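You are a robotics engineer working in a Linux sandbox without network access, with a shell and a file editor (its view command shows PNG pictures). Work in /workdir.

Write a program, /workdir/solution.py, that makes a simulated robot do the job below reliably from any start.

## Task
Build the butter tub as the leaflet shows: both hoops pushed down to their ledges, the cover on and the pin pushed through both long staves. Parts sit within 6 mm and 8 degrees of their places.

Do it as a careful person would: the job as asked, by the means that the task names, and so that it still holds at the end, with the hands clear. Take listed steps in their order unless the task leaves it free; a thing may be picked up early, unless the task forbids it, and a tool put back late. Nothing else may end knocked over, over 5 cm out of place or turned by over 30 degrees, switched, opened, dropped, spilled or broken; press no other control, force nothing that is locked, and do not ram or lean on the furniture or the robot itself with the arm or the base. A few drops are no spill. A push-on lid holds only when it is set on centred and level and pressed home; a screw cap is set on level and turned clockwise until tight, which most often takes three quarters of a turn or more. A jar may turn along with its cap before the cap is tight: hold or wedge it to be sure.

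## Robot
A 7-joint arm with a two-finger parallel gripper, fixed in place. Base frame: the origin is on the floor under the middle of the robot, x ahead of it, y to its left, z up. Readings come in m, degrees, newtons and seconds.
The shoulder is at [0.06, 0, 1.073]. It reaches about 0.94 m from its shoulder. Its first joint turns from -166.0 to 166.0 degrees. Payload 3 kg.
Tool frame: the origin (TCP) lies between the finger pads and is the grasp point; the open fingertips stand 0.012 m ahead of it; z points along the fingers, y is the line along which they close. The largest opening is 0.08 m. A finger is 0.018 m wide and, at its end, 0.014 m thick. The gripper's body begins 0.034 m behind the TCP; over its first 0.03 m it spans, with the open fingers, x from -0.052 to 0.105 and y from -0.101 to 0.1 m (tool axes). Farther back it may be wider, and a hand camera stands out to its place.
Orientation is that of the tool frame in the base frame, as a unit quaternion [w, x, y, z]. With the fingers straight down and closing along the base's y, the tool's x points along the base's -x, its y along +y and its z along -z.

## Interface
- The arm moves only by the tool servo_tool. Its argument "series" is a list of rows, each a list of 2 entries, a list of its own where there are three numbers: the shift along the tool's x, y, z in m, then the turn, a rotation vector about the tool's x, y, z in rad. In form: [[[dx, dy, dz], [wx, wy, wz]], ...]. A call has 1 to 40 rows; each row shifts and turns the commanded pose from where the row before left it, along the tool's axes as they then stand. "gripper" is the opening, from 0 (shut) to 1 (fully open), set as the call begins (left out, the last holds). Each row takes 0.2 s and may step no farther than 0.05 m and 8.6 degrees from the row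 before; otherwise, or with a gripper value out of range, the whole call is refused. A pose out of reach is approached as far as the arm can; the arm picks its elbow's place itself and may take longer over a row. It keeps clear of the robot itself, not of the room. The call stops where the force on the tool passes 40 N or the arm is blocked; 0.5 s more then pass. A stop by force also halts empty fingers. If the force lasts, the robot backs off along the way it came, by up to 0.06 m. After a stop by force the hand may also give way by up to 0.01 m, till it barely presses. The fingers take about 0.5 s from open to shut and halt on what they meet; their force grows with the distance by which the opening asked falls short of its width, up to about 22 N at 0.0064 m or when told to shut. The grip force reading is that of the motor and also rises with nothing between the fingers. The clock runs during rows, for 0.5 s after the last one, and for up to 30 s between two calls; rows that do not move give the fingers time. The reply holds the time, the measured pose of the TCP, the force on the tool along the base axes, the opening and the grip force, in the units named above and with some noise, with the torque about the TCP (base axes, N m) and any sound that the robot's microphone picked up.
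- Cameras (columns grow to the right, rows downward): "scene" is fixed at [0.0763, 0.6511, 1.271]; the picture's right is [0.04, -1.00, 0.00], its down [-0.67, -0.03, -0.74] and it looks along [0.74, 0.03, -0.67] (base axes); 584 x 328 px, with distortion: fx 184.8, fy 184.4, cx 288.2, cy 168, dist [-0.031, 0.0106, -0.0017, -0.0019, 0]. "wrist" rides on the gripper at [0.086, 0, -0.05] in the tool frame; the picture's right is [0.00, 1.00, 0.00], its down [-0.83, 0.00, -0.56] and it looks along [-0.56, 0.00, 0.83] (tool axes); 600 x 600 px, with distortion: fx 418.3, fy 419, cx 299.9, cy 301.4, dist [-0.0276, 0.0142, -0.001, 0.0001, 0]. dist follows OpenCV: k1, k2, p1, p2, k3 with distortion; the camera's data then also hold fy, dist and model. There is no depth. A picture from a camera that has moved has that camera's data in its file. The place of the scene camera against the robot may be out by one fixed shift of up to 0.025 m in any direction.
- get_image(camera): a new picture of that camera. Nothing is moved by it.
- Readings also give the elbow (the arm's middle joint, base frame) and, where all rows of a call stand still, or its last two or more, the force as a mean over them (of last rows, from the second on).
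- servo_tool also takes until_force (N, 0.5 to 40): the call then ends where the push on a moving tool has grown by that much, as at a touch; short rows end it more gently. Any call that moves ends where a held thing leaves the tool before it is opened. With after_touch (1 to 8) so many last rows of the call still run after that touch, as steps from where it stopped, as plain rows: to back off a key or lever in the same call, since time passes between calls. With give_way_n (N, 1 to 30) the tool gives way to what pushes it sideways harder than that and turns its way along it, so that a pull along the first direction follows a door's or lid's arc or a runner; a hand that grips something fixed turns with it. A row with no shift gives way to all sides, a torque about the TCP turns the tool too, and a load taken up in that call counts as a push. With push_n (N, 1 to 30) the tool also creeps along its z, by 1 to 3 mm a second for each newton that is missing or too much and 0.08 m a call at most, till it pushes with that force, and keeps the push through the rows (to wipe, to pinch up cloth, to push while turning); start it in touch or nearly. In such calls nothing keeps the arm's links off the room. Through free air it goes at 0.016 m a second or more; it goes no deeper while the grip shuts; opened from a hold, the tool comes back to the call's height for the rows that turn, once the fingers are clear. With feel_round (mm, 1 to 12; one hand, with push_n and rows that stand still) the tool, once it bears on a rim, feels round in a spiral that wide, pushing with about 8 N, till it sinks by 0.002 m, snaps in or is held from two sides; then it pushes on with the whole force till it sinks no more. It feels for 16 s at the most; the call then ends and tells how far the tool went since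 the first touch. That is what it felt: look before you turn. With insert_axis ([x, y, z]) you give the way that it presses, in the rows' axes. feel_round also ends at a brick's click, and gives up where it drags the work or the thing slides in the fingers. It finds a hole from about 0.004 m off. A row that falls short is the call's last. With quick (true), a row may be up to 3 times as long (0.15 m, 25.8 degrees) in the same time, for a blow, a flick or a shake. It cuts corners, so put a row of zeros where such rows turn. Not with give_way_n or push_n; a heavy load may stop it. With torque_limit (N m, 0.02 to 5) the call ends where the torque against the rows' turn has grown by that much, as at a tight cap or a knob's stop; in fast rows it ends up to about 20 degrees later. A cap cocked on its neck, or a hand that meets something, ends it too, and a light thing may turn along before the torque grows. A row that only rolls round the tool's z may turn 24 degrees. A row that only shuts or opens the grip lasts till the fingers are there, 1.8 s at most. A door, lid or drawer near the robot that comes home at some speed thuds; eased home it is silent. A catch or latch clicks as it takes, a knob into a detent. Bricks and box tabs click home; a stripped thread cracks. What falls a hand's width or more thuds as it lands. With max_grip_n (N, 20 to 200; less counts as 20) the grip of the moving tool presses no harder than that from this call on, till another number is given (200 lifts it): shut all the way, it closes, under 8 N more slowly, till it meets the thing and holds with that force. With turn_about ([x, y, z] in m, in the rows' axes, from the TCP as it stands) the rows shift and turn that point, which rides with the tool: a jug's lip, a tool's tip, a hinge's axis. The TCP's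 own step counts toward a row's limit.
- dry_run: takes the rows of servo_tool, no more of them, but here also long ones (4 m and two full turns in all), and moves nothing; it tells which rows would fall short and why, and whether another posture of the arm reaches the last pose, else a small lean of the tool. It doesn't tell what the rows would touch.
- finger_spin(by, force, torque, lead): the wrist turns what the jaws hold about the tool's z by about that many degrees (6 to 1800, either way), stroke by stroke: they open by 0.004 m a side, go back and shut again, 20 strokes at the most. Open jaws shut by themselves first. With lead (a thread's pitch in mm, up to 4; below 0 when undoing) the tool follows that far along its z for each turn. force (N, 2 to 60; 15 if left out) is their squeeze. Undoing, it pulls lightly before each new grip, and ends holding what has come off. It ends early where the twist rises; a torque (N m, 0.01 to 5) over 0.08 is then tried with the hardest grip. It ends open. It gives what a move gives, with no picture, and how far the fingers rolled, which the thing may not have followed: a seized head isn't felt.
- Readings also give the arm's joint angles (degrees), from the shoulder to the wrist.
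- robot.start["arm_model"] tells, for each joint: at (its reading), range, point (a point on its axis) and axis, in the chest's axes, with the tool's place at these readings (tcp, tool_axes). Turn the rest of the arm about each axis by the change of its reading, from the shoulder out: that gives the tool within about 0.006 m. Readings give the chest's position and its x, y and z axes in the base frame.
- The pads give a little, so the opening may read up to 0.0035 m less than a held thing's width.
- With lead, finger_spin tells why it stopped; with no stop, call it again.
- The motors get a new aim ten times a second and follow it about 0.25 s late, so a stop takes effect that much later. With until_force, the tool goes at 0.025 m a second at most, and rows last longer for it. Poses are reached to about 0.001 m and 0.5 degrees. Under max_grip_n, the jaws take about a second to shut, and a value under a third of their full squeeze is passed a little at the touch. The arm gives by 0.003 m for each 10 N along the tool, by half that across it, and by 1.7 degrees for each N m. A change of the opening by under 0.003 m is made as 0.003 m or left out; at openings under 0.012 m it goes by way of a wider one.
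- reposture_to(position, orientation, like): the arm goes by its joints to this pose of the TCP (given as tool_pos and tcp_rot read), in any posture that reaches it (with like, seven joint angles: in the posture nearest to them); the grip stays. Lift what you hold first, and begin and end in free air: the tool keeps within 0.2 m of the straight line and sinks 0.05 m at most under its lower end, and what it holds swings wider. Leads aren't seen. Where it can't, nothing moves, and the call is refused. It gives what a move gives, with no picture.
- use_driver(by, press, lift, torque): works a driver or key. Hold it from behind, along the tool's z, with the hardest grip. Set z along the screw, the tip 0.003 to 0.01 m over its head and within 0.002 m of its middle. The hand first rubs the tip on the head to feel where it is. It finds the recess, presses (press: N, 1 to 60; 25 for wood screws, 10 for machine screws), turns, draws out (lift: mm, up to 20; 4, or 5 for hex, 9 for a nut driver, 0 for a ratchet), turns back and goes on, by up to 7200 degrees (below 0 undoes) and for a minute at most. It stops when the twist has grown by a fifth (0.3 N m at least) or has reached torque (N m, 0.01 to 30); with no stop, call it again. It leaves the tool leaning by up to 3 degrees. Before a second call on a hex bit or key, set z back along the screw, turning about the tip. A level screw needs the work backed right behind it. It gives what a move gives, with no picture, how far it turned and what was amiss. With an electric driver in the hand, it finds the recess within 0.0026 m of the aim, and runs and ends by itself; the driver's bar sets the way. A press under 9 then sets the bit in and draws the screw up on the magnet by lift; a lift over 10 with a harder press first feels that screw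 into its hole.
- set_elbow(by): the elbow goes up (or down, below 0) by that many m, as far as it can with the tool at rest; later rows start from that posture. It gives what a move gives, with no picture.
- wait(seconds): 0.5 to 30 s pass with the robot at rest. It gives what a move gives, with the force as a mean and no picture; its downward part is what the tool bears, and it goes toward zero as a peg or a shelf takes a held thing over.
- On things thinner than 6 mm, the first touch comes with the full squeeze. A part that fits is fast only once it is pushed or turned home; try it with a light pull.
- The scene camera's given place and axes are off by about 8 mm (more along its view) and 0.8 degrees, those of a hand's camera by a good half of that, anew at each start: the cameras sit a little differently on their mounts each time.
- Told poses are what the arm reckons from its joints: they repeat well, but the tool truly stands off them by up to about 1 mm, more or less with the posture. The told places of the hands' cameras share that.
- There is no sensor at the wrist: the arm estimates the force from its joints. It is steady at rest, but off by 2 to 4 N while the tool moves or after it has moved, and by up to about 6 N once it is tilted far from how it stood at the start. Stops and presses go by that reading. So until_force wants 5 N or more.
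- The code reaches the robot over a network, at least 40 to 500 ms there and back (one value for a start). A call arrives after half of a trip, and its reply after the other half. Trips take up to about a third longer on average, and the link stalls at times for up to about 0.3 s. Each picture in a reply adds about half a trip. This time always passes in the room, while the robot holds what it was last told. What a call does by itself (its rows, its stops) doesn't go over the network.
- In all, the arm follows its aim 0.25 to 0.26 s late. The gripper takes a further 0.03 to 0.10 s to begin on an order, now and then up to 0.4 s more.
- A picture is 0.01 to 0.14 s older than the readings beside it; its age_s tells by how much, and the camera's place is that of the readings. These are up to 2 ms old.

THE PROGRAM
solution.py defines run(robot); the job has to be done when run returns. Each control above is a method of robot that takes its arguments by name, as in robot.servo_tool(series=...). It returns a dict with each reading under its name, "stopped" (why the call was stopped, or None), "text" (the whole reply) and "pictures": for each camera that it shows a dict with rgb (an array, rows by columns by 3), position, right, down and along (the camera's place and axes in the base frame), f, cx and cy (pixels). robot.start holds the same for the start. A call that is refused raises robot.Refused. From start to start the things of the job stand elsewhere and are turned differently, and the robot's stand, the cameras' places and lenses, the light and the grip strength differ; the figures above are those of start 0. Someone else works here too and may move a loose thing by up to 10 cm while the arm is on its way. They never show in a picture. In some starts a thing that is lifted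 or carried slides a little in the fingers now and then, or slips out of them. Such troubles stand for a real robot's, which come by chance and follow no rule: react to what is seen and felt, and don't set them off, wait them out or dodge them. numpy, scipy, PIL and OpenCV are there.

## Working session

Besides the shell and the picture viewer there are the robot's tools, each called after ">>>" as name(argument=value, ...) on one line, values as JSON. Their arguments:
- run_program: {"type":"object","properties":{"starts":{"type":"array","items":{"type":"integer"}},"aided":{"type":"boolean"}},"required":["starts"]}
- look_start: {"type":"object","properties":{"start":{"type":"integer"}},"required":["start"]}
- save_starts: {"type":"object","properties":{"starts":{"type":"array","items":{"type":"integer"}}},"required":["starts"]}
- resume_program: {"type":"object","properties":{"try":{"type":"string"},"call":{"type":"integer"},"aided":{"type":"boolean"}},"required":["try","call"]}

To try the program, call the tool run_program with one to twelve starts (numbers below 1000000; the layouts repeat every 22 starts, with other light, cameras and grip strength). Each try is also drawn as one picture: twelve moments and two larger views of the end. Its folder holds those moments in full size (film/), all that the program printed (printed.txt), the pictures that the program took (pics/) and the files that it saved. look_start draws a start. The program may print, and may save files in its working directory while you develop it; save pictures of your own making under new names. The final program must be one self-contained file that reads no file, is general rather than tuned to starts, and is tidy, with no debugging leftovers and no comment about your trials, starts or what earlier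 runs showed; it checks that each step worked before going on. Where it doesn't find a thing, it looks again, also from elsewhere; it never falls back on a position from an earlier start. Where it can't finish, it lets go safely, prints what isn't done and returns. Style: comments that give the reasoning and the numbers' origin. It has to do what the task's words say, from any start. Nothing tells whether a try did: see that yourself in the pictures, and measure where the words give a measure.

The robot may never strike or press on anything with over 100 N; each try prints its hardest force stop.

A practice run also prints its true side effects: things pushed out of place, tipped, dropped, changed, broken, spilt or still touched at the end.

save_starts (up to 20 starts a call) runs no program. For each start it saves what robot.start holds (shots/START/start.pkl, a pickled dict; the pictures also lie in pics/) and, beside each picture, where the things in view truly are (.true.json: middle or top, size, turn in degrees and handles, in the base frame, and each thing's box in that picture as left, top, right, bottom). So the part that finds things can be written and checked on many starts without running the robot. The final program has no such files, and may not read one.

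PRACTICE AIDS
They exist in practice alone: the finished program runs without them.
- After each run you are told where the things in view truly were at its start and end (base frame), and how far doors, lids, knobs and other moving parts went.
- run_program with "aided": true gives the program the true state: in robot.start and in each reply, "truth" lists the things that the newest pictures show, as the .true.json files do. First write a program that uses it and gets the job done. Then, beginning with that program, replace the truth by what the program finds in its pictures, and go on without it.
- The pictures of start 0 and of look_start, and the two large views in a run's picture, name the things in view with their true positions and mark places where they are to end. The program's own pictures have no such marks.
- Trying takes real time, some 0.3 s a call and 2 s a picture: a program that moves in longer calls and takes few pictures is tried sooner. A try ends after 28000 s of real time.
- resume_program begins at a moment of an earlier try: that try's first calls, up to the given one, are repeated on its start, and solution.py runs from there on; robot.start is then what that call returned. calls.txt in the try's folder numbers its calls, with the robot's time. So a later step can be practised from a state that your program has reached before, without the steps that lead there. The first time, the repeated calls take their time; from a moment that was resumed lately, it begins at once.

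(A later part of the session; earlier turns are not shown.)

```bash
cd /workdir/dev; cat src/00* 2>/dev/null; cat src/10_geometry.py src/20_parts.py src/30_arm.py
```

```text
from functools import cached_property

import cv2
import numpy as np
from scipy.spatial.transform import Rotation

# ------------------------------------------------------------------ geometry
# Lengths are in m and angles in rad unless a name says otherwise. A pose is a
# 4 x 4 matrix. A box is a 5 x 3 array: its three axes, its middle, its half sizes.

MM = 0.001
DEG = np.pi / 180
UP = np.array([0.0, 0.0, 1.0])
norm = np.linalg.norm


def unit(v):
    v = np.asarray(v, float)
    return v / (norm(v, axis=-1, keepdims=True) + 1e-12)


def dot(a, b):
    return np.einsum("...i,...i->...", a, b)


def rot(axis, angle):
    """Rotation matrices about x, y or z (axis 0, 1, 2)."""
    angle = np.asarray(angle, float)
    i, j = (axis + 1) % 3, (axis + 2) % 3
    R = np.zeros(angle.shape + (3, 3))
    R[..., axis, axis] = 1
    R[..., i, i] = R[..., j, j] = np.cos(angle)
    R[..., j, i] = np.sin(angle)
    R[..., i, j] = -R[..., j, i]
    return R


def from_rotvec(w):
    return Rotation.from_rotvec(w).as_matrix()


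def to_rotvec(R):
    return Rotation.from_matrix(R).as_rotvec()


def axes(z, x):
    """The right-handed frame with this z, and its x as near to the given x as can be."""
    z = unit(z)
    y = unit(np.cross(z, x))
    return np.stack([np.cross(y, z), y, z + 0 * y], -1)


def pose(R=np.eye(3), p=(0, 0, 0)):
    R, p = np.asarray(R, float), np.asarray(p, float)
    T = np.zeros(np.broadcast_shapes(R.shape[:-2], p.shape[:-1]) + (4, 4))
    T[..., :3, :3], T[..., :3, 3], T[..., 3, 3] = R, p, 1
    return T


def inv(T):
    Rt = np.swapaxes(T[..., :3, :3], -1, -2)
    return pose(Rt, -(Rt @ T[..., :3, 3:])[..., 0])


def apply(T, points):
    return np.asarray(points, float) @ np.swapaxes(T[..., :3, :3], -1, -2) + (
        T[:3, 3] if T.ndim == 2 else T[..., None, :3, 3])


def shifted(T, by):
    return pose(T[..., :3, :3], T[..., :3, 3] + by)


def heading(v):
    return np.arctan2(v[..., 1], v[..., 0])


def level_dir(angle):
    return rot(2, angle)[..., 0]


def angle_between(a, b):
    return np.arccos(np.clip(dot(unit(a), unit(b)), -1, 1))


def apart(A, B):
    """Distance and angle between two poses."""
    return norm(A[:3, 3] - B[:3, 3]), norm(to_rotvec(A[:3, :3].T @ B[:3, :3]))


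def between(A, B, step, turn):
    """Poses on the straight way from A to B (A left out), at most step and turn apart."""
    w = to_rotvec(A[:3, :3].T @ B[:3, :3])
    way = B[:3, 3] - A[:3, 3]
    n = int(max(1, np.ceil(norm(way) / step), np.ceil(norm(w) / turn)))
    f = np.arange(1, n + 1)[:, None] / n
    return pose(A[:3, :3] @ from_rotvec(f * w), A[:3, 3] + f * way)


def box(x, y, z):
    """A box from its spans along x, y and z in mm."""
    lo, hi = np.sort(np.array([x, y, z], float).T, 0) * MM
    return np.vstack([np.eye(3), (lo + hi) / 2, (hi - lo) / 2])


def placed(T, boxes):
    """Boxes (n) carried by one pose or by many: the result is (..., n, 5, 3)."""
    out = boxes @ np.swapaxes(T[..., None, :3, :3], -1, -2)
    out[..., 3, :] += T[..., None, :3, 3]
    out[..., 4, :] = boxes[..., 4, :]
    return out


def grown(boxes, by):
    out = boxes.copy()
    out[..., 4, :] += by
    return out


SIGNS = np.array([[x, y, z] for x in (-1, 1) for y in (-1, 1) for z in (-1, 1)], float)
NO_BOXES = np.zeros((0, 5, 3))


def corners(boxes):
    return boxes[..., 3:4, :] + (SIGNS * boxes[..., 4:5, :]) @ boxes[..., :3, :]


def point_gaps(points, boxes):
    """Distance of each point (n) from each box (m), 0 inside: (n, m)."""
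    local = points @ boxes[:, :3].reshape(-1, 3).T - dot(boxes[:, :3], boxes[:, 3:4]).ravel()
    out = np.maximum(np.abs(local) - boxes[:, 4].ravel(), 0).reshape(len(points), len(boxes), 3)
    return np.sqrt(dot(out, out))


def pair_gaps(a, b):
    """Gap between boxes a[i] and b[i] by the 15 separating axes; below 0 where they overlap."""
    R = a[:, :3] @ np.swapaxes(b[:, :3], 1, 2)
    A = np.abs(R)
    t = dot(a[:, :3], (b[:, 3] - a[:, 3])[:, None])
    ha, hb = a[:, 4], b[:, 4]
    best = np.maximum((np.abs(t) - ha - dot(A, hb[:, None])).max(1),
                      (np.abs((t[:, None] @ R)[:, 0]) - hb - (ha[:, None] @ A)[:, 0]).max(1))
    i, j = [1, 2, 0], [2, 0, 1]
    reach = np.abs(t[:, j, None] * R[:, i] - t[:, i, None] * R[:, j])
    width = (ha[:, i, None] * A[:, j] + ha[:, j, None] * A[:, i]
             + hb[:, None, i] * A[:, :, j] + hb[:, None, j] * A[:, :, i])
    length = np.sqrt(np.maximum(1 - R * R, 0))
    crossed = np.where(length > 0.05, (reach - width) / np.maximum(length, 0.05), -np.inf)
    return np.maximum(best, crossed.max((1, 2)))


def gaps(moving, fixed, far=0.03):
    """For each moving box, the gap to the nearest fixed box, cut off at far."""
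    flat = moving.reshape(-1, 5, 3)
    out = np.full(len(flat), float(far))
    for s in range(0, len(flat), 4000):
        a = flat[s:s + 4000]
        reach = norm(a[:, 4], axis=1) + far
        lo, hi = (a[:, 3] - reach[:, None]).min(0), (a[:, 3] + reach[:, None]).max(0)
        span = (np.abs(fixed[:, :3]) * fixed[:, 4, :, None]).sum(1)
        b = fixed[((fixed[:, 3] + span > lo) & (fixed[:, 3] - span < hi)).all(1)]
        i, j = np.nonzero(point_gaps(a[:, 3], b) < reach[:, None])
        if len(i):
            np.minimum.at(out, s + i, pair_gaps(a[i], b[j]))
    return out.reshape(moving.shape[:-2])


def hidden(eye, points, boxes):
    """Which points have one of the boxes between them and the eye."""
    if not len(boxes) or not len(points):
        return np.zeros(len(points), bool)
    start = dot(boxes[:, :3], eye - boxes[:, 3:4])
    way = ((points - eye) @ boxes[:, :3].reshape(-1, 3).T).reshape(len(points), -1, 3)
    way = 1 / np.where(np.abs(way) < 1e-9, 1e-9, way)
    mid, half = -start * way, boxes[:, 4] * np.abs(way)
    enter, leave = (mid - half).max(2), (mid + half).min(2)
    return ((enter < leave) & (enter < 1) & (leave > 0)).any(1)


# ------------------------------------------------------------------ the kit
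# Sizes in mm, measured by fitting these same outlines to close pictures of the parts.


def loft(rings, caps=True):
    """Edges (start, end and both face normals) of a solid stacked from counter-clockwise rings along z."""
    S = np.asarray(rings, float) * MM
    nxt = np.roll(S, -1, 1)
    side = unit(np.cross(unit(nxt[1:] - S[:-1]), unit(S[1:] - nxt[:-1])))
    cap = np.tile(UP, (1, S.shape[1], 1))
    faces = np.concatenate([-cap if caps else side[:1], side, cap])
    groups = ((S, S[:-1]), (nxt, S[1:]), (faces[:-1], side), (faces[1:], np.roll(side, 1, 1)))
    return np.stack([np.concatenate([g.reshape(-1, 3) for g in group]) for group in groups], 1)


def outline(ring, z, inward=False):
    """The top edge of an upright wall; inward where the wall faces the ring's middle."""
    A = np.c_[ring, np.full(len(ring), z)] * MM
    B = np.roll(A, -1, 0)
    wall = np.cross(unit(B - A), UP)
    return np.stack([A, B, np.tile(UP, (len(A), 1)), -wall if inward else wall], 1)


def circle(radius, n=48, phase=0.0):
    return radius * level_dir(phase + np.arange(n) * 2 * np.pi / n)[:, :2]


def rectangle(x, y):
    return np.array([(x[0], y[0]), (x[1], y[0]), (x[1], y[1]), (x[0], y[1])], float)


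def at_height(ring, z):
    return np.c_[ring, np.full(len(ring), z)]


def carried(T, edges):
    return np.concatenate([apply(T, edges[:, :2]), edges[:, 2:] @ T[:3, :3].T], 1)


def ring_boxes(inner, outer, z, n=20):
    half = (inner + outer) / 2 * np.tan(np.pi / n)
    return placed(pose(rot(2, np.arange(n) * 2 * np.pi / n)),
                  np.array([box((inner, outer), (-half, half), z)]))[:, 0]


def disc_boxes(apothem, z, n=10):
    """A regular polygon as the union of the strips between its opposite sides."""
    half = apothem * np.tan(np.pi / n)
    return placed(pose(rot(2, np.arange(n // 2) * 2 * np.pi / n)),
                  np.array([box((-apothem, apothem), (-half, half), z)]))[:, 0]


class Shape:
    """A part's edges as sample points, the boxes round it, and boxes within it that hide its far edges."""

    def __init__(self, name, edges, boxes, core=NO_BOXES, step=0.006):
        self.name, self.boxes, self.core = name, np.array(boxes), np.array(core)
        edges = np.concatenate(edges)
        length = norm(edges[:, 1] - edges[:, 0], axis=1)
        bend = angle_between(edges[:, 2], edges[:, 3])
        keep = (length > 1.5 * MM) & (bend > 2 * DEG)
        edges, length, bend = edges[keep], length[keep], bend[keep]
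        count = np.maximum(1, np.round(length / step)).astype(int)
        e = np.repeat(np.arange(len(edges)), count)
        f = np.concatenate([(np.arange(c) + 0.5) / c for c in count])[:, None]
        self.points = edges[e, 0] + f * (edges[e, 1] - edges[e, 0])
        self.along = unit(edges[e, 1] - edges[e, 0])
        self.normals = edges[e, 2:]
        self.length = (length / count)[e]
        # The facets of a round surface show only where they form its outline.
        self.crease = bend[e] > 32 * DEG
        tips = corners(self.boxes).reshape(-1, 3)
        self.middle = (tips.min(0) + tips.max(0)) / 2
        self.size = norm(tips - self.middle, axis=1).max()


def stave_shape(name, height):
    """Origin: foot of the flat inner face. x points out of the tub and z up the stave."""
    def section(z, thick, cut=0.0, inner=0.0):
        # The sides are bevelled by 18 degrees (ten staves); the outer face is an arc.
        corner = thick - 3.1 * (56 + thick) / 70
        half = [17.5 + 0.325 * x - cut for x in (inner, corner)]
        arc = [(thick - (thick - corner) * s * s, half[1] * s, z) for s in np.linspace(-1, 1, 5)]
        return [(inner, half[0], z), (inner, -half[0], z)] + arc

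    edges = [loft([section(0, 12.7, 2.7, 2.3), section(5.5, 14), section(52, 14), section(55, 11),
                   section(95, 11), section(98, 8), section(height - 5, 8), section(height, 6)])]
    if name == "long stave":
        for x, sign in ((0, -1), (8, 1)):
            rim = outline(circle(HOLE_RADIUS / MM, 12), 0, inward=True)
            edges.append(carried(pose(axes((sign, 0, 0), UP), (x * MM, 0, HOLE_HEIGHT)), rim))
    steps = ((14, 21, (0, 55)), (11, 20, (55, 98)), (8, 19.2, (98, height)))
    shape = Shape(name, edges, [box((0, t), (-w, w), z) for t, w, z in steps],
                  [box((0.4, t - 3.2), (-17.3, 17.3), (max(z[0] - 3, 5), z[1] - 3)) for t, _, z in steps])
    shape.height = height * MM
    # For rough searches: some points on the sharp edges, and the straight edges that a line
    # in space may be, each with the number of turns to try about it.
    lengthwise = np.flatnonzero(shape.crease & (np.abs(shape.along[:, 2]) > 0.95))
    crosswise = np.flatnonzero(shape.crease & (np.abs(shape.along[:, 1]) > 0.9)
                               & (np.abs(np.abs(shape.points[:, 1]) - 0.011) < 0.006))
    crosswise = crosswise[np.abs(shape.points[crosswise, 2] - shape.middle[2]) > 0.058]
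    shape.sparse = np.r_[lengthwise[::3], crosswise]
    y = shape.points[shape.sparse, 1]
    side = np.arange(len(y)) < len(lengthwise[::3])
    shape.regions = np.float32([side & (y > 0), side & (y < 0), ~side]).T
    runs = [((0, 17.5, 3), (0, 17.5, height)), ((10.9, 21, 5), (10.9, 21, 52)), ((8, 20.1, 55), (8, 20.1, 95)),
            ((11.5, 21.2, 5), (7.5, 20, 95)), ((11.5, 21.2, 5), (4, 19, height)), ((5.2, 19.2, 98), (5.2, 19.2, height))]
    shape.anchors = [(*(np.array(run) * (MM, side * MM, MM)), 48) for run in runs for side in (-1, 1)]
    shape.anchors += [(*(np.array([(x, -18, z), (x, 18, z)]) * MM), 120)
                      for x, z in ((2, 0), (11, 3), (11, 53), (8, 96), (2, height))]
    return shape


def hoop_shape(name, inner):
    """Origin: middle of the lower rim. The wall is 4.5 mm thick and 17 mm high."""
    outer = inner + 4.5
    rims = np.concatenate([outline(circle(outer), 17), outline(circle(inner), 17, inward=True)])
    lower = carried(pose(rot(0, np.pi), (0, 0, 17 * MM)), rims)
    shape = Shape(name, [rims, lower], ring_boxes(inner, outer, (0, 17)),
                  ring_boxes(inner + 1, outer - 1.5, (1, 16)), step=0.009)
    shape.radius = (inner + outer) / 2 * MM
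    return shape


def cover_shape():
    """Origin: middle of the plug's underside. x runs along the handle, from flat to flat."""
    first = np.arccos(53.4 / 62.9)
    angles = np.linspace(first, np.pi - first, 15)
    rim = 62.9 * level_dir(np.r_[angles, angles + np.pi])[:, :2]
    handle = rectangle((-39.5, 39.5), (-7.4, 7.4))
    edges = [loft([at_height(rim, 8), at_height(rim, 17)]),
             loft([at_height(handle, 17), at_height(handle, 32)], caps=False)]
    grip = box((-39.5, 39.5), (-7.4, 7.4), (17, 32))
    boxes = [grip, box((-53.4, 53.4), (-40, 40), (0, 17)), box((-42, 42), (-54, 54), (0, 17)),
             box((-25, 25), (-62, 62), (8, 17))]
    core = [grown(grip, -0.5 * MM), box((-52, 52), (-33, 33), (9, 16.5)), box((-33, 33), (-52, 52), (9, 16.5))]
    return Shape("cover", edges, boxes, core, step=0.008)


def pin_shape():
    """Origin: the tip. z runs to the head."""
    profile = ((3, 0), (5, 5), (5, 145), (9.9, 145.01), (9.9, 171.5))
    return Shape("pin", [loft([at_height(circle(r, 20), z) for r, z in profile])],
                 [box((-5, 5), (-5, 5), (0, 145)), box((-9.5, 9.5), (-9.5, 9.5), (145, 171.5))],
                 [box((-3.3, 3.3), (-3.3, 3.3), (1, 146)), box((-6.8, 6.8), (-6.8, 6.8), (145.5, 171))])


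def bottom_shape(rim):
    """Origin: middle of the underside. x points at one of the ten flats of the floor."""
    floor = circle(53.1 / np.cos(np.pi / 10), 10, np.pi / 10)
    edges = [outline(floor, 26), outline(circle(74.5), 28), outline(circle(71.05), 28, inward=True)]
    return Shape("tub bottom", edges if rim else edges[:1],
                 np.concatenate([ring_boxes(71, 74.5, (0, 28)), disc_boxes(54.5, (0, 26))]),
                 disc_boxes(51, (0, 25)), step=0.008)


def board_shape():
    """Origin: on the board's face where the tub belongs. The two racks lie toward -x."""
    edges = [outline(rectangle((-430, 430), (-215, 115)), -1.8)]     # below its eased corner
    boxes = [box((-430, 430), (-215, 115), (-12, 0))]
    for y in RACK_ROWS:
        edges.append(outline(rectangle((-400, -130), (y - 31, y + 31)), RACK_HEIGHT))
        boxes.append(box((-400, -130), (y - 31, y + 31), (0, RACK_HEIGHT)))
        edges += [outline(rectangle((x - 8, x + 8), (y - 23.5, y + 23.5)), RACK_HEIGHT, inward=True)
                  for x in RACK_SLOTS]
    boxes += [box((x - 6, x + 6), (-176, -146), (0, 23)) for x in (-47, 30)]     # the pin's rests
    # Between its slots a rack is solid.
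    ends = np.r_[-400, np.add.outer(RACK_SLOTS, (-8, 8)).ravel(), -130].reshape(-1, 2)
    core = [box(x, (y - 31, y + 31), (0, RACK_HEIGHT)) for x in ends for y in RACK_ROWS]
    return Shape("board", edges, boxes, grown(np.array(boxes[:1] + core), -MM), step=0.012)


RACK_ROWS, RACK_SLOTS, RACK_HEIGHT = (5, -135), (-375, -320, -265, -210, -155), 21.5
BOARD_THICKNESS = 0.010
HOLE_HEIGHT, HOLE_RADIUS = 0.160, 0.0065
SHORT, LONG = stave_shape("short stave", 125), stave_shape("long stave", 180)
LIGHT_HOOP, DARK_HOOP = hoop_shape("light hoop", 66.6), hoop_shape("dark hoop", 63.6)
BOTTOM, FLOOR = bottom_shape(rim=True), bottom_shape(rim=False)
COVER, PIN, BOARD = cover_shape(), pin_shape(), board_shape()


class Part:
    """A shape and the pose at which it was last seen."""

    def __init__(self, shape, T, score=0.0):
        self.shape, self.T, self.score = shape, T, score
        self.gain = self.lead = 0.0

    @property
    def boxes(self):
        return placed(self.T, self.shape.boxes)

    @property
    def middle(self):
        return apply(self.T, self.shape.middle)


def boxes_of(parts):
    return np.concatenate([NO_BOXES] + [part.boxes for part in parts])


# ------------------------------------------------------------------ the arm's kinematics and bulk
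# Link vectors with all joints at 0, as they follow from robot.start["arm_model"].

SHOULDER = np.array([0.06, 0.0, 1.073])
UPPER_ARM = np.array([0.0825, 0.0, 0.316])
FOREARM = np.array([-0.0825, 0.0, 0.384])
WRIST_TO_TCP = np.array([-0.088, 0.0, 0.207])
LIMITS = DEG * np.array([[-164, 164], [-99, 99], [-164, 164], [6, 174],
                         [-164, 164], [-33, 179], [-209, 119]], float)
FULL_OPENING = 0.08

# The hand in the tool frame. The outer spans are the data sheet's; the steps
# between them were measured in pictures of the hand.
HAND = np.array([
    box((-21, 21), (-101, 101), (-64, -34)),     # body, near the fingers
    box((-32, 32), (-104, 102), (-104, -64)),    # body, behind
    box((-52, -20), (-23, 23), (-95, -46)),      # box on its back
    box((72, 106), (-17, 17), (-85, -44)),       # camera
    box((30, 80), (-8, 8), (-108, -66)),         # camera's stalk
    box((-45, 45), (-102, 45), (-158, -100)),    # flange with its grip
])
WRIST_BULK = np.array([box((-132, 48), (-56, 56), (-82, 51))])
FOREARM_BULK = np.array([box((-56, 56), (-60, 130), (-260, 53))])
# The robot's own column and the camera pole behind it, in the base frame.
ROBOT_BULK = np.array([box((-160, 160), (-150, 150), (600, 1200))])
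# The wrist camera in the tool frame: its right, down and along axes and its place.
CAMERA = pose(axes((-0.56, 0, 0.83), (0, 1, 0)), (0.086, 0, -0.05))


def fingers(opening):
    """Each finger as three boxes: it is 14 mm thick at its end and 27 mm at its root."""
    y = opening / 2 / MM
    return np.array([box((-w, w), (s * y, s * (y + thick)), z) for s in (-1, 1)
                     for w, thick, z in ((9, 14, (0, 12)), (9.5, 18, (-12, 0)), (11, 27, (-34, -12)))])


def hand_boxes(opening):
    return np.concatenate([fingers(opening), HAND])


def chain(q):
    """The frames after each joint, and the places of elbow, wrist and TCP."""
    frames = [rot(2, q[..., 0])]
    for joint, axis in enumerate((1, 2, 1, 2, 1, 2), 1):
        frames.append(frames[-1] @ rot(axis, q[..., joint]))
    elbow = SHOULDER + frames[2] @ UPPER_ARM
    wrist = elbow + frames[3] @ FOREARM
    return frames, elbow, wrist, wrist + frames[5] @ WRIST_TO_TCP


def tool_pose(q):
    frames, _, _, tcp = chain(q)
    return pose(frames[6], tcp)


def link_boxes(q):
    frames, _, wrist, _ = chain(q)
    return np.concatenate([placed(pose(frames[5], wrist), WRIST_BULK),
                           placed(pose(frames[4], wrist), FOREARM_BULK)], -3)


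def joint_room(q):
    return np.minimum(q - LIMITS[:, 0], LIMITS[:, 1] - q)


def posture_cost(q):
    """Low for an upright elbow, far from the joints' stops and from full stretch (joint 4 at 27 degrees)."""
    return (0.5 * q[..., 2] ** 2 + 0.1 * q[..., 4] ** 2
            + 15 * (np.maximum(0, 0.35 - joint_room(q)) ** 2).sum(-1)
            + 8 * np.maximum(0, 55 * DEG - q[..., 3]) ** 2)


def postures(T, steps=110):
    """All postures that reach a pose, best first. For a given joint 7 the rest has a closed form."""
    q7 = np.linspace(*LIMITS[6], steps)
    R6 = T[:3, :3] @ rot(2, -q7)
    to_wrist = T[:3, 3] - R6 @ WRIST_TO_TCP - SHOULDER
    a, b = norm(UPPER_ARM), norm(FOREARM)
    straight = np.arctan2(UPPER_ARM[0], UPPER_ARM[2]) - np.arctan2(FOREARM[0], FOREARM[2])
    with np.errstate(invalid="ignore"):
        q4 = straight + np.arccos((dot(to_wrist, to_wrist) - a * a - b * b) / (2 * a * b))
        in4 = rot(1, -q4) @ UPPER_ARM + FOREARM
        in6 = (to_wrist[:, None] @ R6)[:, 0]
        q5 = np.arcsin(-in6[:, 1] / in4[:, 0])
    k = np.tile(np.flatnonzero(np.isfinite(q5)), 2)
    q5 = q5[k]
    q5[len(k) // 2:] = -q5[len(k) // 2:] % (2 * np.pi) - np.pi
    q6 = np.arctan2(in4[k, 0] * np.cos(q5), in4[k, 2]) - np.arctan2(in6[k, 0], in6[k, 2])
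    q6 = (q6 + np.pi / 2) % (2 * np.pi) - np.pi / 2
    R3 = R6[k] @ rot(1, -q6) @ rot(2, -q5) @ rot(1, -q4[k])
    q = np.concatenate([np.stack([
        np.arctan2(s * R3[:, 1, 2], s * R3[:, 0, 2]), s * np.arccos(np.clip(R3[:, 2, 2], -1, 1)),
        np.arctan2(s * R3[:, 2, 1], -s * R3[:, 2, 0]), q4[k], q5, q6, q7[k]], -1) for s in (1, -1)])
    q = q[(joint_room(q).min(1) > 6 * DEG) & (q[:, 3] > 36 * DEG) & (np.abs(q[:, 2]) < 75 * DEG)]
    return q[np.argsort(posture_cost(q))]


def follow(q, poses):
    """The postures along close-set poses by least joint motion, as the servo goes; None if it cannot."""
    out = []
    for T in poses:
        before = q
        for _ in range(6):
            frames, elbow, wrist, tcp = chain(q)
            E = T[:3, :3] @ frames[6].T
            error = np.r_[T[:3, 3] - tcp, (E - E.T)[[2, 0, 1], [1, 2, 0]] / 2]
            if norm(error) < 0.002:
                break
            spin = np.array([F[:, 2 - k % 2] for k, F in enumerate(frames)])
            lever = tcp - np.array([SHOULDER, SHOULDER, SHOULDER, elbow, wrist, wrist, tcp])
            J = np.hstack([np.cross(spin, lever), spin]).T
            q = q + J.T @ np.linalg.solve(J @ J.T + 1e-4 * np.eye(6), error)
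        else:
            return None
        if joint_room(q).min() < 2 * DEG or q[3] < 32 * DEG or np.abs(q - before).max() > 25 * DEG:
            return None
        out.append(q)
    return np.array(out)
```

```bash
cd /workdir/dev; cat src/40_vision.py
```

```text
# ------------------------------------------------------------------ pictures, and fitting outlines to them


class Mount:
    """How far the hand camera truly sits from its told place, in its own axes."""

    def __init__(self):
        self.offset = np.eye(4)


class View:
    """A picture with its lens distortion taken out, and the camera's pose."""

    def __init__(self, picture, mount=None, opening=None):
        rgb = np.asarray(picture["rgb"])
        self.size = np.array(rgb.shape[1::-1])
        self.f = np.array([picture["f"], picture.get("fy", picture["f"])])
        self.centre = np.array([picture["cx"], picture["cy"]])
        K = np.array([[self.f[0], 0, self.centre[0]], [0, self.f[1], self.centre[1]], [0, 0, 1]])
        self.rgb = cv2.undistort(rgb, K, np.array(picture.get("dist", np.zeros(5)), float))
        frame = np.column_stack([picture[k] for k in ("right", "down", "along")])
        self.told = pose(Rotation.from_matrix(frame).as_matrix(), picture["position"])
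        self.mount = mount or Mount()
        self.free = np.zeros(rgb.shape[:2], np.uint8)
        self.free[5:-5, 5:-5] = 1
        if opening is not None:
            self.uncovered(self.free, placed(self.told @ inv(CAMERA), grown(fingers(opening), 3 * MM)))
        # Brightness and two colour differences: wood on wood may differ in colour alone.
        mix = np.float32([[0.3, 0.55, 0.15], [1, -1, 0], [0, -1, 1]])
        self.colour = cv2.transform(cv2.GaussianBlur(self.rgb.astype(np.float32), (0, 0), 0.7), mix)

    @cached_property
    def gradient(self):
        """The colour gradient's size, and its direction as the cosine and sine of the doubled angle."""
        gx, gy = (cv2.Sobel(self.colour, -1, dx, 1 - dx, scale=1 / 8) for dx in (1, 0))
        xx, yy, xy = (cv2.GaussianBlur(dot(a, b), (0, 0), 0.6) for a, b in ((gx, gx), (gy, gy), (gx, gy)))
        size = np.hypot(xx - yy, 2 * xy) + 1e-6
        return np.sqrt(size), (xx - yy) / size, 2 * xy / size

    @cached_property
    def grain(self):
        """The gradient that noise and wood grain give; most of a picture has no edge."""
        return float(np.median(self.gradient[0][::5, ::5])) + 0.15

    @cached_property
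    def edges(self):
        """Thinned edges, smeared by a pixel, with their doubled angles: clutter sums to 0 along an outline."""
        size, c, s = self.gradient
        across = np.dstack([np.sqrt(np.abs(1 + c) / 2), np.copysign(np.sqrt(np.abs(1 - c) / 2), s)])
        grid = np.dstack(np.meshgrid(*(np.arange(n, dtype=np.float32) for n in self.size)))
        ridge = (size >= self.sample(grid + across, size)) & (size > self.sample(grid - across, size))
        strength = ridge * np.clip(size / self.grain / 2.5 - 0.5, 0, 1) * self.free
        return np.dstack([cv2.GaussianBlur(np.dstack([strength * c, strength * s]), (0, 0), 1.1) * 2.5, self.free])

    def broad_edges(self, without=NO_BOXES):
        """The edges smeared more widely, for rough poses, less those that the given boxes cover."""
        free = self.uncovered(self.free.copy(), without)
        return np.dstack([cv2.GaussianBlur(self.edges[..., :2] * free[..., None], (0, 0), 1.6) * 1.55, free])

    @cached_property
    def segments(self):
        """The straight edges of 14 pixels or more, as pairs of pixels."""
        grey = np.clip(self.colour[..., 0] * 1.6 / self.grain, 0, None)
        grey = np.where(grey < 170, grey, 170 + 85 * np.tanh((grey - 170) / 120)).astype(np.uint8)
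        found = cv2.createLineSegmentDetector(cv2.LSD_REFINE_STD, 1.0).detect(grey)[0]
        ends = np.zeros((0, 2, 2)) if found is None else found.reshape(-1, 2, 2).astype(float)
        return ends[(norm(ends[:, 1] - ends[:, 0], axis=1) > 14) & (self.lookup(self.free, ends.mean(1)) > 0)]

    def evidence(self, points, along, field=None):
        """About 1 where the picture has an edge through the point in that direction, and whether it shows it."""
        lens = np.array([[self.f[0], 0, self.centre[0]], [0, self.f[1], self.centre[1]], [0, 0, 1]])
        M = (lens @ self.T[:3, :3].T).astype(np.float32)
        size = points.shape[:-1]
        x, y, w = M @ points.reshape(-1, 3).T.astype(np.float32, copy=False) - np.float32(M @ self.eye)[:, None]
        dx, dy, dw = M @ np.broadcast_to(along, points.shape).reshape(-1, 3).T.astype(np.float32, copy=False)
        w = 1 / np.maximum(w, 1e-3)
        x, y = x * w, y * w
        dx, dy = dx - x * dw, dy - y * dw
        cell = (np.clip(y + 0.5, 0, self.size[1] - 1.0, dtype=np.float32).astype(np.int32) * int(self.size[0])
                + np.clip(x + 0.5, 0, self.size[0] - 1.0, dtype=np.float32).astype(np.int32))
        c, s, free = (self.edges if field is None else field).reshape(-1, 3).take(cell, 0).T
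        xx, yy = dx * dx, dy * dy
        return ((c * (yy - xx) - 2 * s * dx * dy) / (xx + yy + 1e-6)).reshape(size), free.reshape(size)

    @property
    def T(self):
        return self.told @ self.mount.offset

    @property
    def eye(self):
        return self.T[:3, 3]

    def uncovered(self, mask, boxes):
        """Clear in the mask what these boxes cover."""
        for tips in corners(boxes):
            if self.local(tips)[:, 2].min() > 0.005:
                cv2.fillConvexPoly(mask, cv2.convexHull(self.pixels(tips).astype(np.int32)), 0)
        return mask

    def local(self, points):
        T = self.T
        return (points - T[:3, 3]) @ T[:3, :3]

    def pixels(self, points):
        X = self.local(points)
        return X[..., :2] / np.maximum(X[..., 2:], 1e-3) * self.f + self.centre

    def rays(self, pixels):
        flat = (pixels - self.centre) / self.f
        return np.concatenate([flat, np.ones_like(flat[..., :1])], -1) @ self.T[:3, :3].T

    def lookup(self, image, pixels):
        """The image's values at the nearest pixels; beyond the picture, those at its border."""
        u = np.clip(pixels + 0.5, 0, self.size - 1).astype(int)
        return image[u[..., 1], u[..., 0]]

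    def shows(self, points):
        return self.lookup(self.free, self.pixels(points)) > 0

    def sample(self, pixels, image=None):
        """Interpolated values on a grid of pixels (rows, columns, 2)."""
        return cv2.remap(self.colour if image is None else image, pixels.astype(np.float32), None,
                         cv2.INTER_LINEAR, borderMode=cv2.BORDER_REPLICATE)




def seen(part, view, cover=NO_BOXES):
    """The indices of the part's edge points that the view should show."""
    shape, eye = part.shape, apply(inv(part.T), view.eye)
    facing = dot(shape.normals, (eye - shape.points)[:, None]) > 0
    i = np.flatnonzero((facing[:, 0] != facing[:, 1]) | (facing[:, 0] & shape.crease))
    i = i[view.shows(apply(part.T, shape.points[i]))]
    i = i[~hidden(eye, shape.points[i], shape.core)]
    return i[~hidden(view.eye, apply(part.T, shape.points[i]), cover)]


def search(view, points, along, reach):
    """Look across each edge point for an edge within reach pixels.

    Gives the normal, how far along it the edge lies, how clear it is (0 to 1) and the pixels per m of edge.
    """
    u = view.pixels(points)
    t = (view.pixels(points + 0.1 * MM * along) - u) / (0.1 * MM)
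    scale = norm(t, axis=1) + 1e-9
    t = t / scale[:, None]
    n = t[:, ::-1] * [-1, 1]
    s = np.arange(-reach - 1, reach + 1.01, 0.5)
    line = (u[:, None] + s[:, None] * n[:, None]).astype(np.float32)
    profile = sum(view.sample(line + np.float32(k * t[:, None])) for k in (-2, 0, 2))
    step = profile[:, 2:] - profile[:, :-2]
    step = np.sqrt(dot(step, step)) / (3 * view.grain)
    s, middle = s[2:-2], step[:, 1:-1]
    merit = ((middle > step[:, 2:]) & (middle >= step[:, :-2])) * np.log1p(middle ** 2 / 4) * np.exp(-1.4 * (s / reach) ** 2)
    rows, k = np.arange(len(u)), merit.argmax(1)
    before, peak, after = (step[rows, k + d] for d in range(3))
    offset = s[k] + 0.25 * (before - after) / np.minimum(before - 2 * peak + after, -1e-6)
    clear = np.clip(peak / 2.5 - 0.5, 0, 1) * (merit[rows, k] > 0)
    return n, np.where(clear > 0, offset, 0), clear, scale


def pull(view, points, n):
    """How many pixels each point's image moves along n for each m that the point moves, in the base frame."""
    X = view.local(points)
    g = n * view.f / X[:, 2:]
    return np.c_[g, -dot(g, X[:, :2]) / X[:, 2]] @ view.T[:3, :3].T


def nudged(T, about, step):
    """A pose shifted by step[:3] and turned by step[3:] about a point."""
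    R = from_rotvec(step[3:])
    return pose(R, about - R @ about + step[:3]) @ T


def robust_step(J, offset, weight, stiffness, spread):
    """Least squares for J step = offset, in which edges that miss by more than spread pixels count less."""
    step, H = np.zeros(J.shape[1]), np.diag(stiffness)
    for widen in (2, 1.4, 1, 1):
        w = weight / (1 + ((J @ step - offset) / (widen * spread)) ** 2) ** 2
        H = (J.T * w) @ J + np.diag(stiffness)
        step = np.linalg.solve(H, (J.T * w) @ offset)
    return step, H


# Weak springs that keep a fit from drifting where the pictures say nothing: 1 pixel for 2 mm or 2 degrees.
LOOSE = 1 / np.array([2 * MM] * 3 + [2 * DEG] * 3) ** 2
LEVEL = LOOSE * [1, 1, 1, 1e8, 1e8, 1]


def matches(part, view, cover, reach):
    i = seen(part, view, cover)
    if not len(i):
        return None
    points = apply(part.T, part.shape.points[i])
    n, offset, clear, scale = search(view, points, part.shape.along[i] @ part.T[:3, :3].T, reach)
    return i, points, n, offset, clear, scale * part.shape.length[i]


def near_boxes(part, views, boxes):
    """Those of the boxes that could stand between the part and one of the views."""
    if not len(boxes):
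        return boxes
    way = np.concatenate([np.linspace(part.middle, view.eye, 8) for view in views])
    return boxes[point_gaps(way, boxes).min(0) < part.shape.size + 0.03]


def fit(part, views, cover=NO_BOXES, reaches=(5, 3, 2, 2), stiffness=LOOSE):
    """Move the part till its edges lie on those of the pictures."""
    for reach in reaches:
        rows, middle = [], part.middle
        for view in views:
            found = matches(part, view, cover, reach)
            if found:
                _, points, n, offset, clear, pixels = found
                g = pull(view, points, n)
                rows.append(np.c_[g, np.cross(points - middle, g), offset, clear * np.minimum(pixels / 6, 1.5)])
        if rows:
            rows = np.concatenate(rows)
            step, _ = robust_step(rows[:, :6], rows[:, 6], rows[:, 7], stiffness, max(0.7, reach / 3))
            part.T = nudged(part.T, middle, step)
    return part


def rate(part, views, cover=NO_BOXES):
    """Set the part's score, the share of its visible edges that the pictures bear out, and its gain.

    The gain is the length of edge found less half the length missed, in pixels. It serves to
    compare rival poses, so edges that run together in a picture count once.
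    """
    found = total = 0.0
    for view in views:
        match = matches(part, view, cover, 2)
        if match:
            _, points, n, offset, clear, pixels = match
            u = view.pixels(points).astype(np.float32)
            n, half = n.astype(np.float32), pixels.astype(np.float32) / 2
            t = n[:, ::-1] * np.float32([-1, 1])
            across, along = (np.abs(d @ u.T - dot(d, u)[:, None]) for d in (n, t))
            overlap = np.clip(half + half[:, None] - along, 0, 2 * np.minimum(half, half[:, None]))
            crowd = (overlap * np.clip(2 - across / 1.2, 0, 1) * (np.abs(n @ n.T) > 0.9)).sum(1)
            weight = pixels * pixels / np.maximum(crowd, 1e-6)
            found += (weight * clear * np.exp(-0.5 * (offset / 0.6) ** 2)).sum()
            total += weight.sum()
    part.score, part.gain = found / (total + 30), found - 0.5 * (total - found)
    return part


def calibrate(mount, parts, sightings):
    """Fit the hand camera's mounting error along with the poses of level parts seen from several sides.

    A sighting is the part's index, a view, and the part as fitted to that view alone.
    """
    marks = []
    for k, view, own in sightings:
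        found = matches(own, view, NO_BOXES, 2)
        if found:
            i, points, n, offset, clear, _ = found
            marks.append((k, view, i, n, dot(view.pixels(points), n) + offset, clear))
    for spread in (20, 5, 1.5, 0.7):
        rows = []
        for k, view, i, n, mark, clear in marks:
            points = apply(parts[k].T, parts[k].shape.points[i])
            g = pull(view, points, n)
            own = g @ view.T[:3, :3]
            row = np.zeros((len(g), 6 * len(parts) + 8))
            row[:, 6 * k:6 * k + 6] = np.c_[g, np.cross(points - parts[k].middle, g)]
            row[:, -8:] = np.c_[-own, -np.cross(view.local(points), own), mark - dot(view.pixels(points), n), clear]
            rows.append(row)
        # The mount is off by about 4 mm and 0.5 degrees: that weighs as a quarter pixel at a dozen points.
        prior = np.zeros((6, 6 * len(parts) + 8))
        scale = 0.25 / np.repeat([4 * MM, 0.5 * DEG], 3)
        error = np.r_[mount.offset[:3, 3], to_rotvec(mount.offset[:3, :3])]
        prior[:, -8:] = np.c_[np.diag(scale), -scale * error, np.full(6, 12)]
        rows = np.concatenate(rows + [prior])
        step, _ = robust_step(rows[:, :-2], rows[:, -2], rows[:, -1], np.r_[np.tile(LEVEL, len(parts)), LOOSE] / 100, spread)
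        for k, part in enumerate(parts):
            part.T = nudged(part.T, part.middle, step[6 * k:6 * k + 6])
        mount.offset = mount.offset @ pose(from_rotvec(step[-3:]), step[-6:-3])
```

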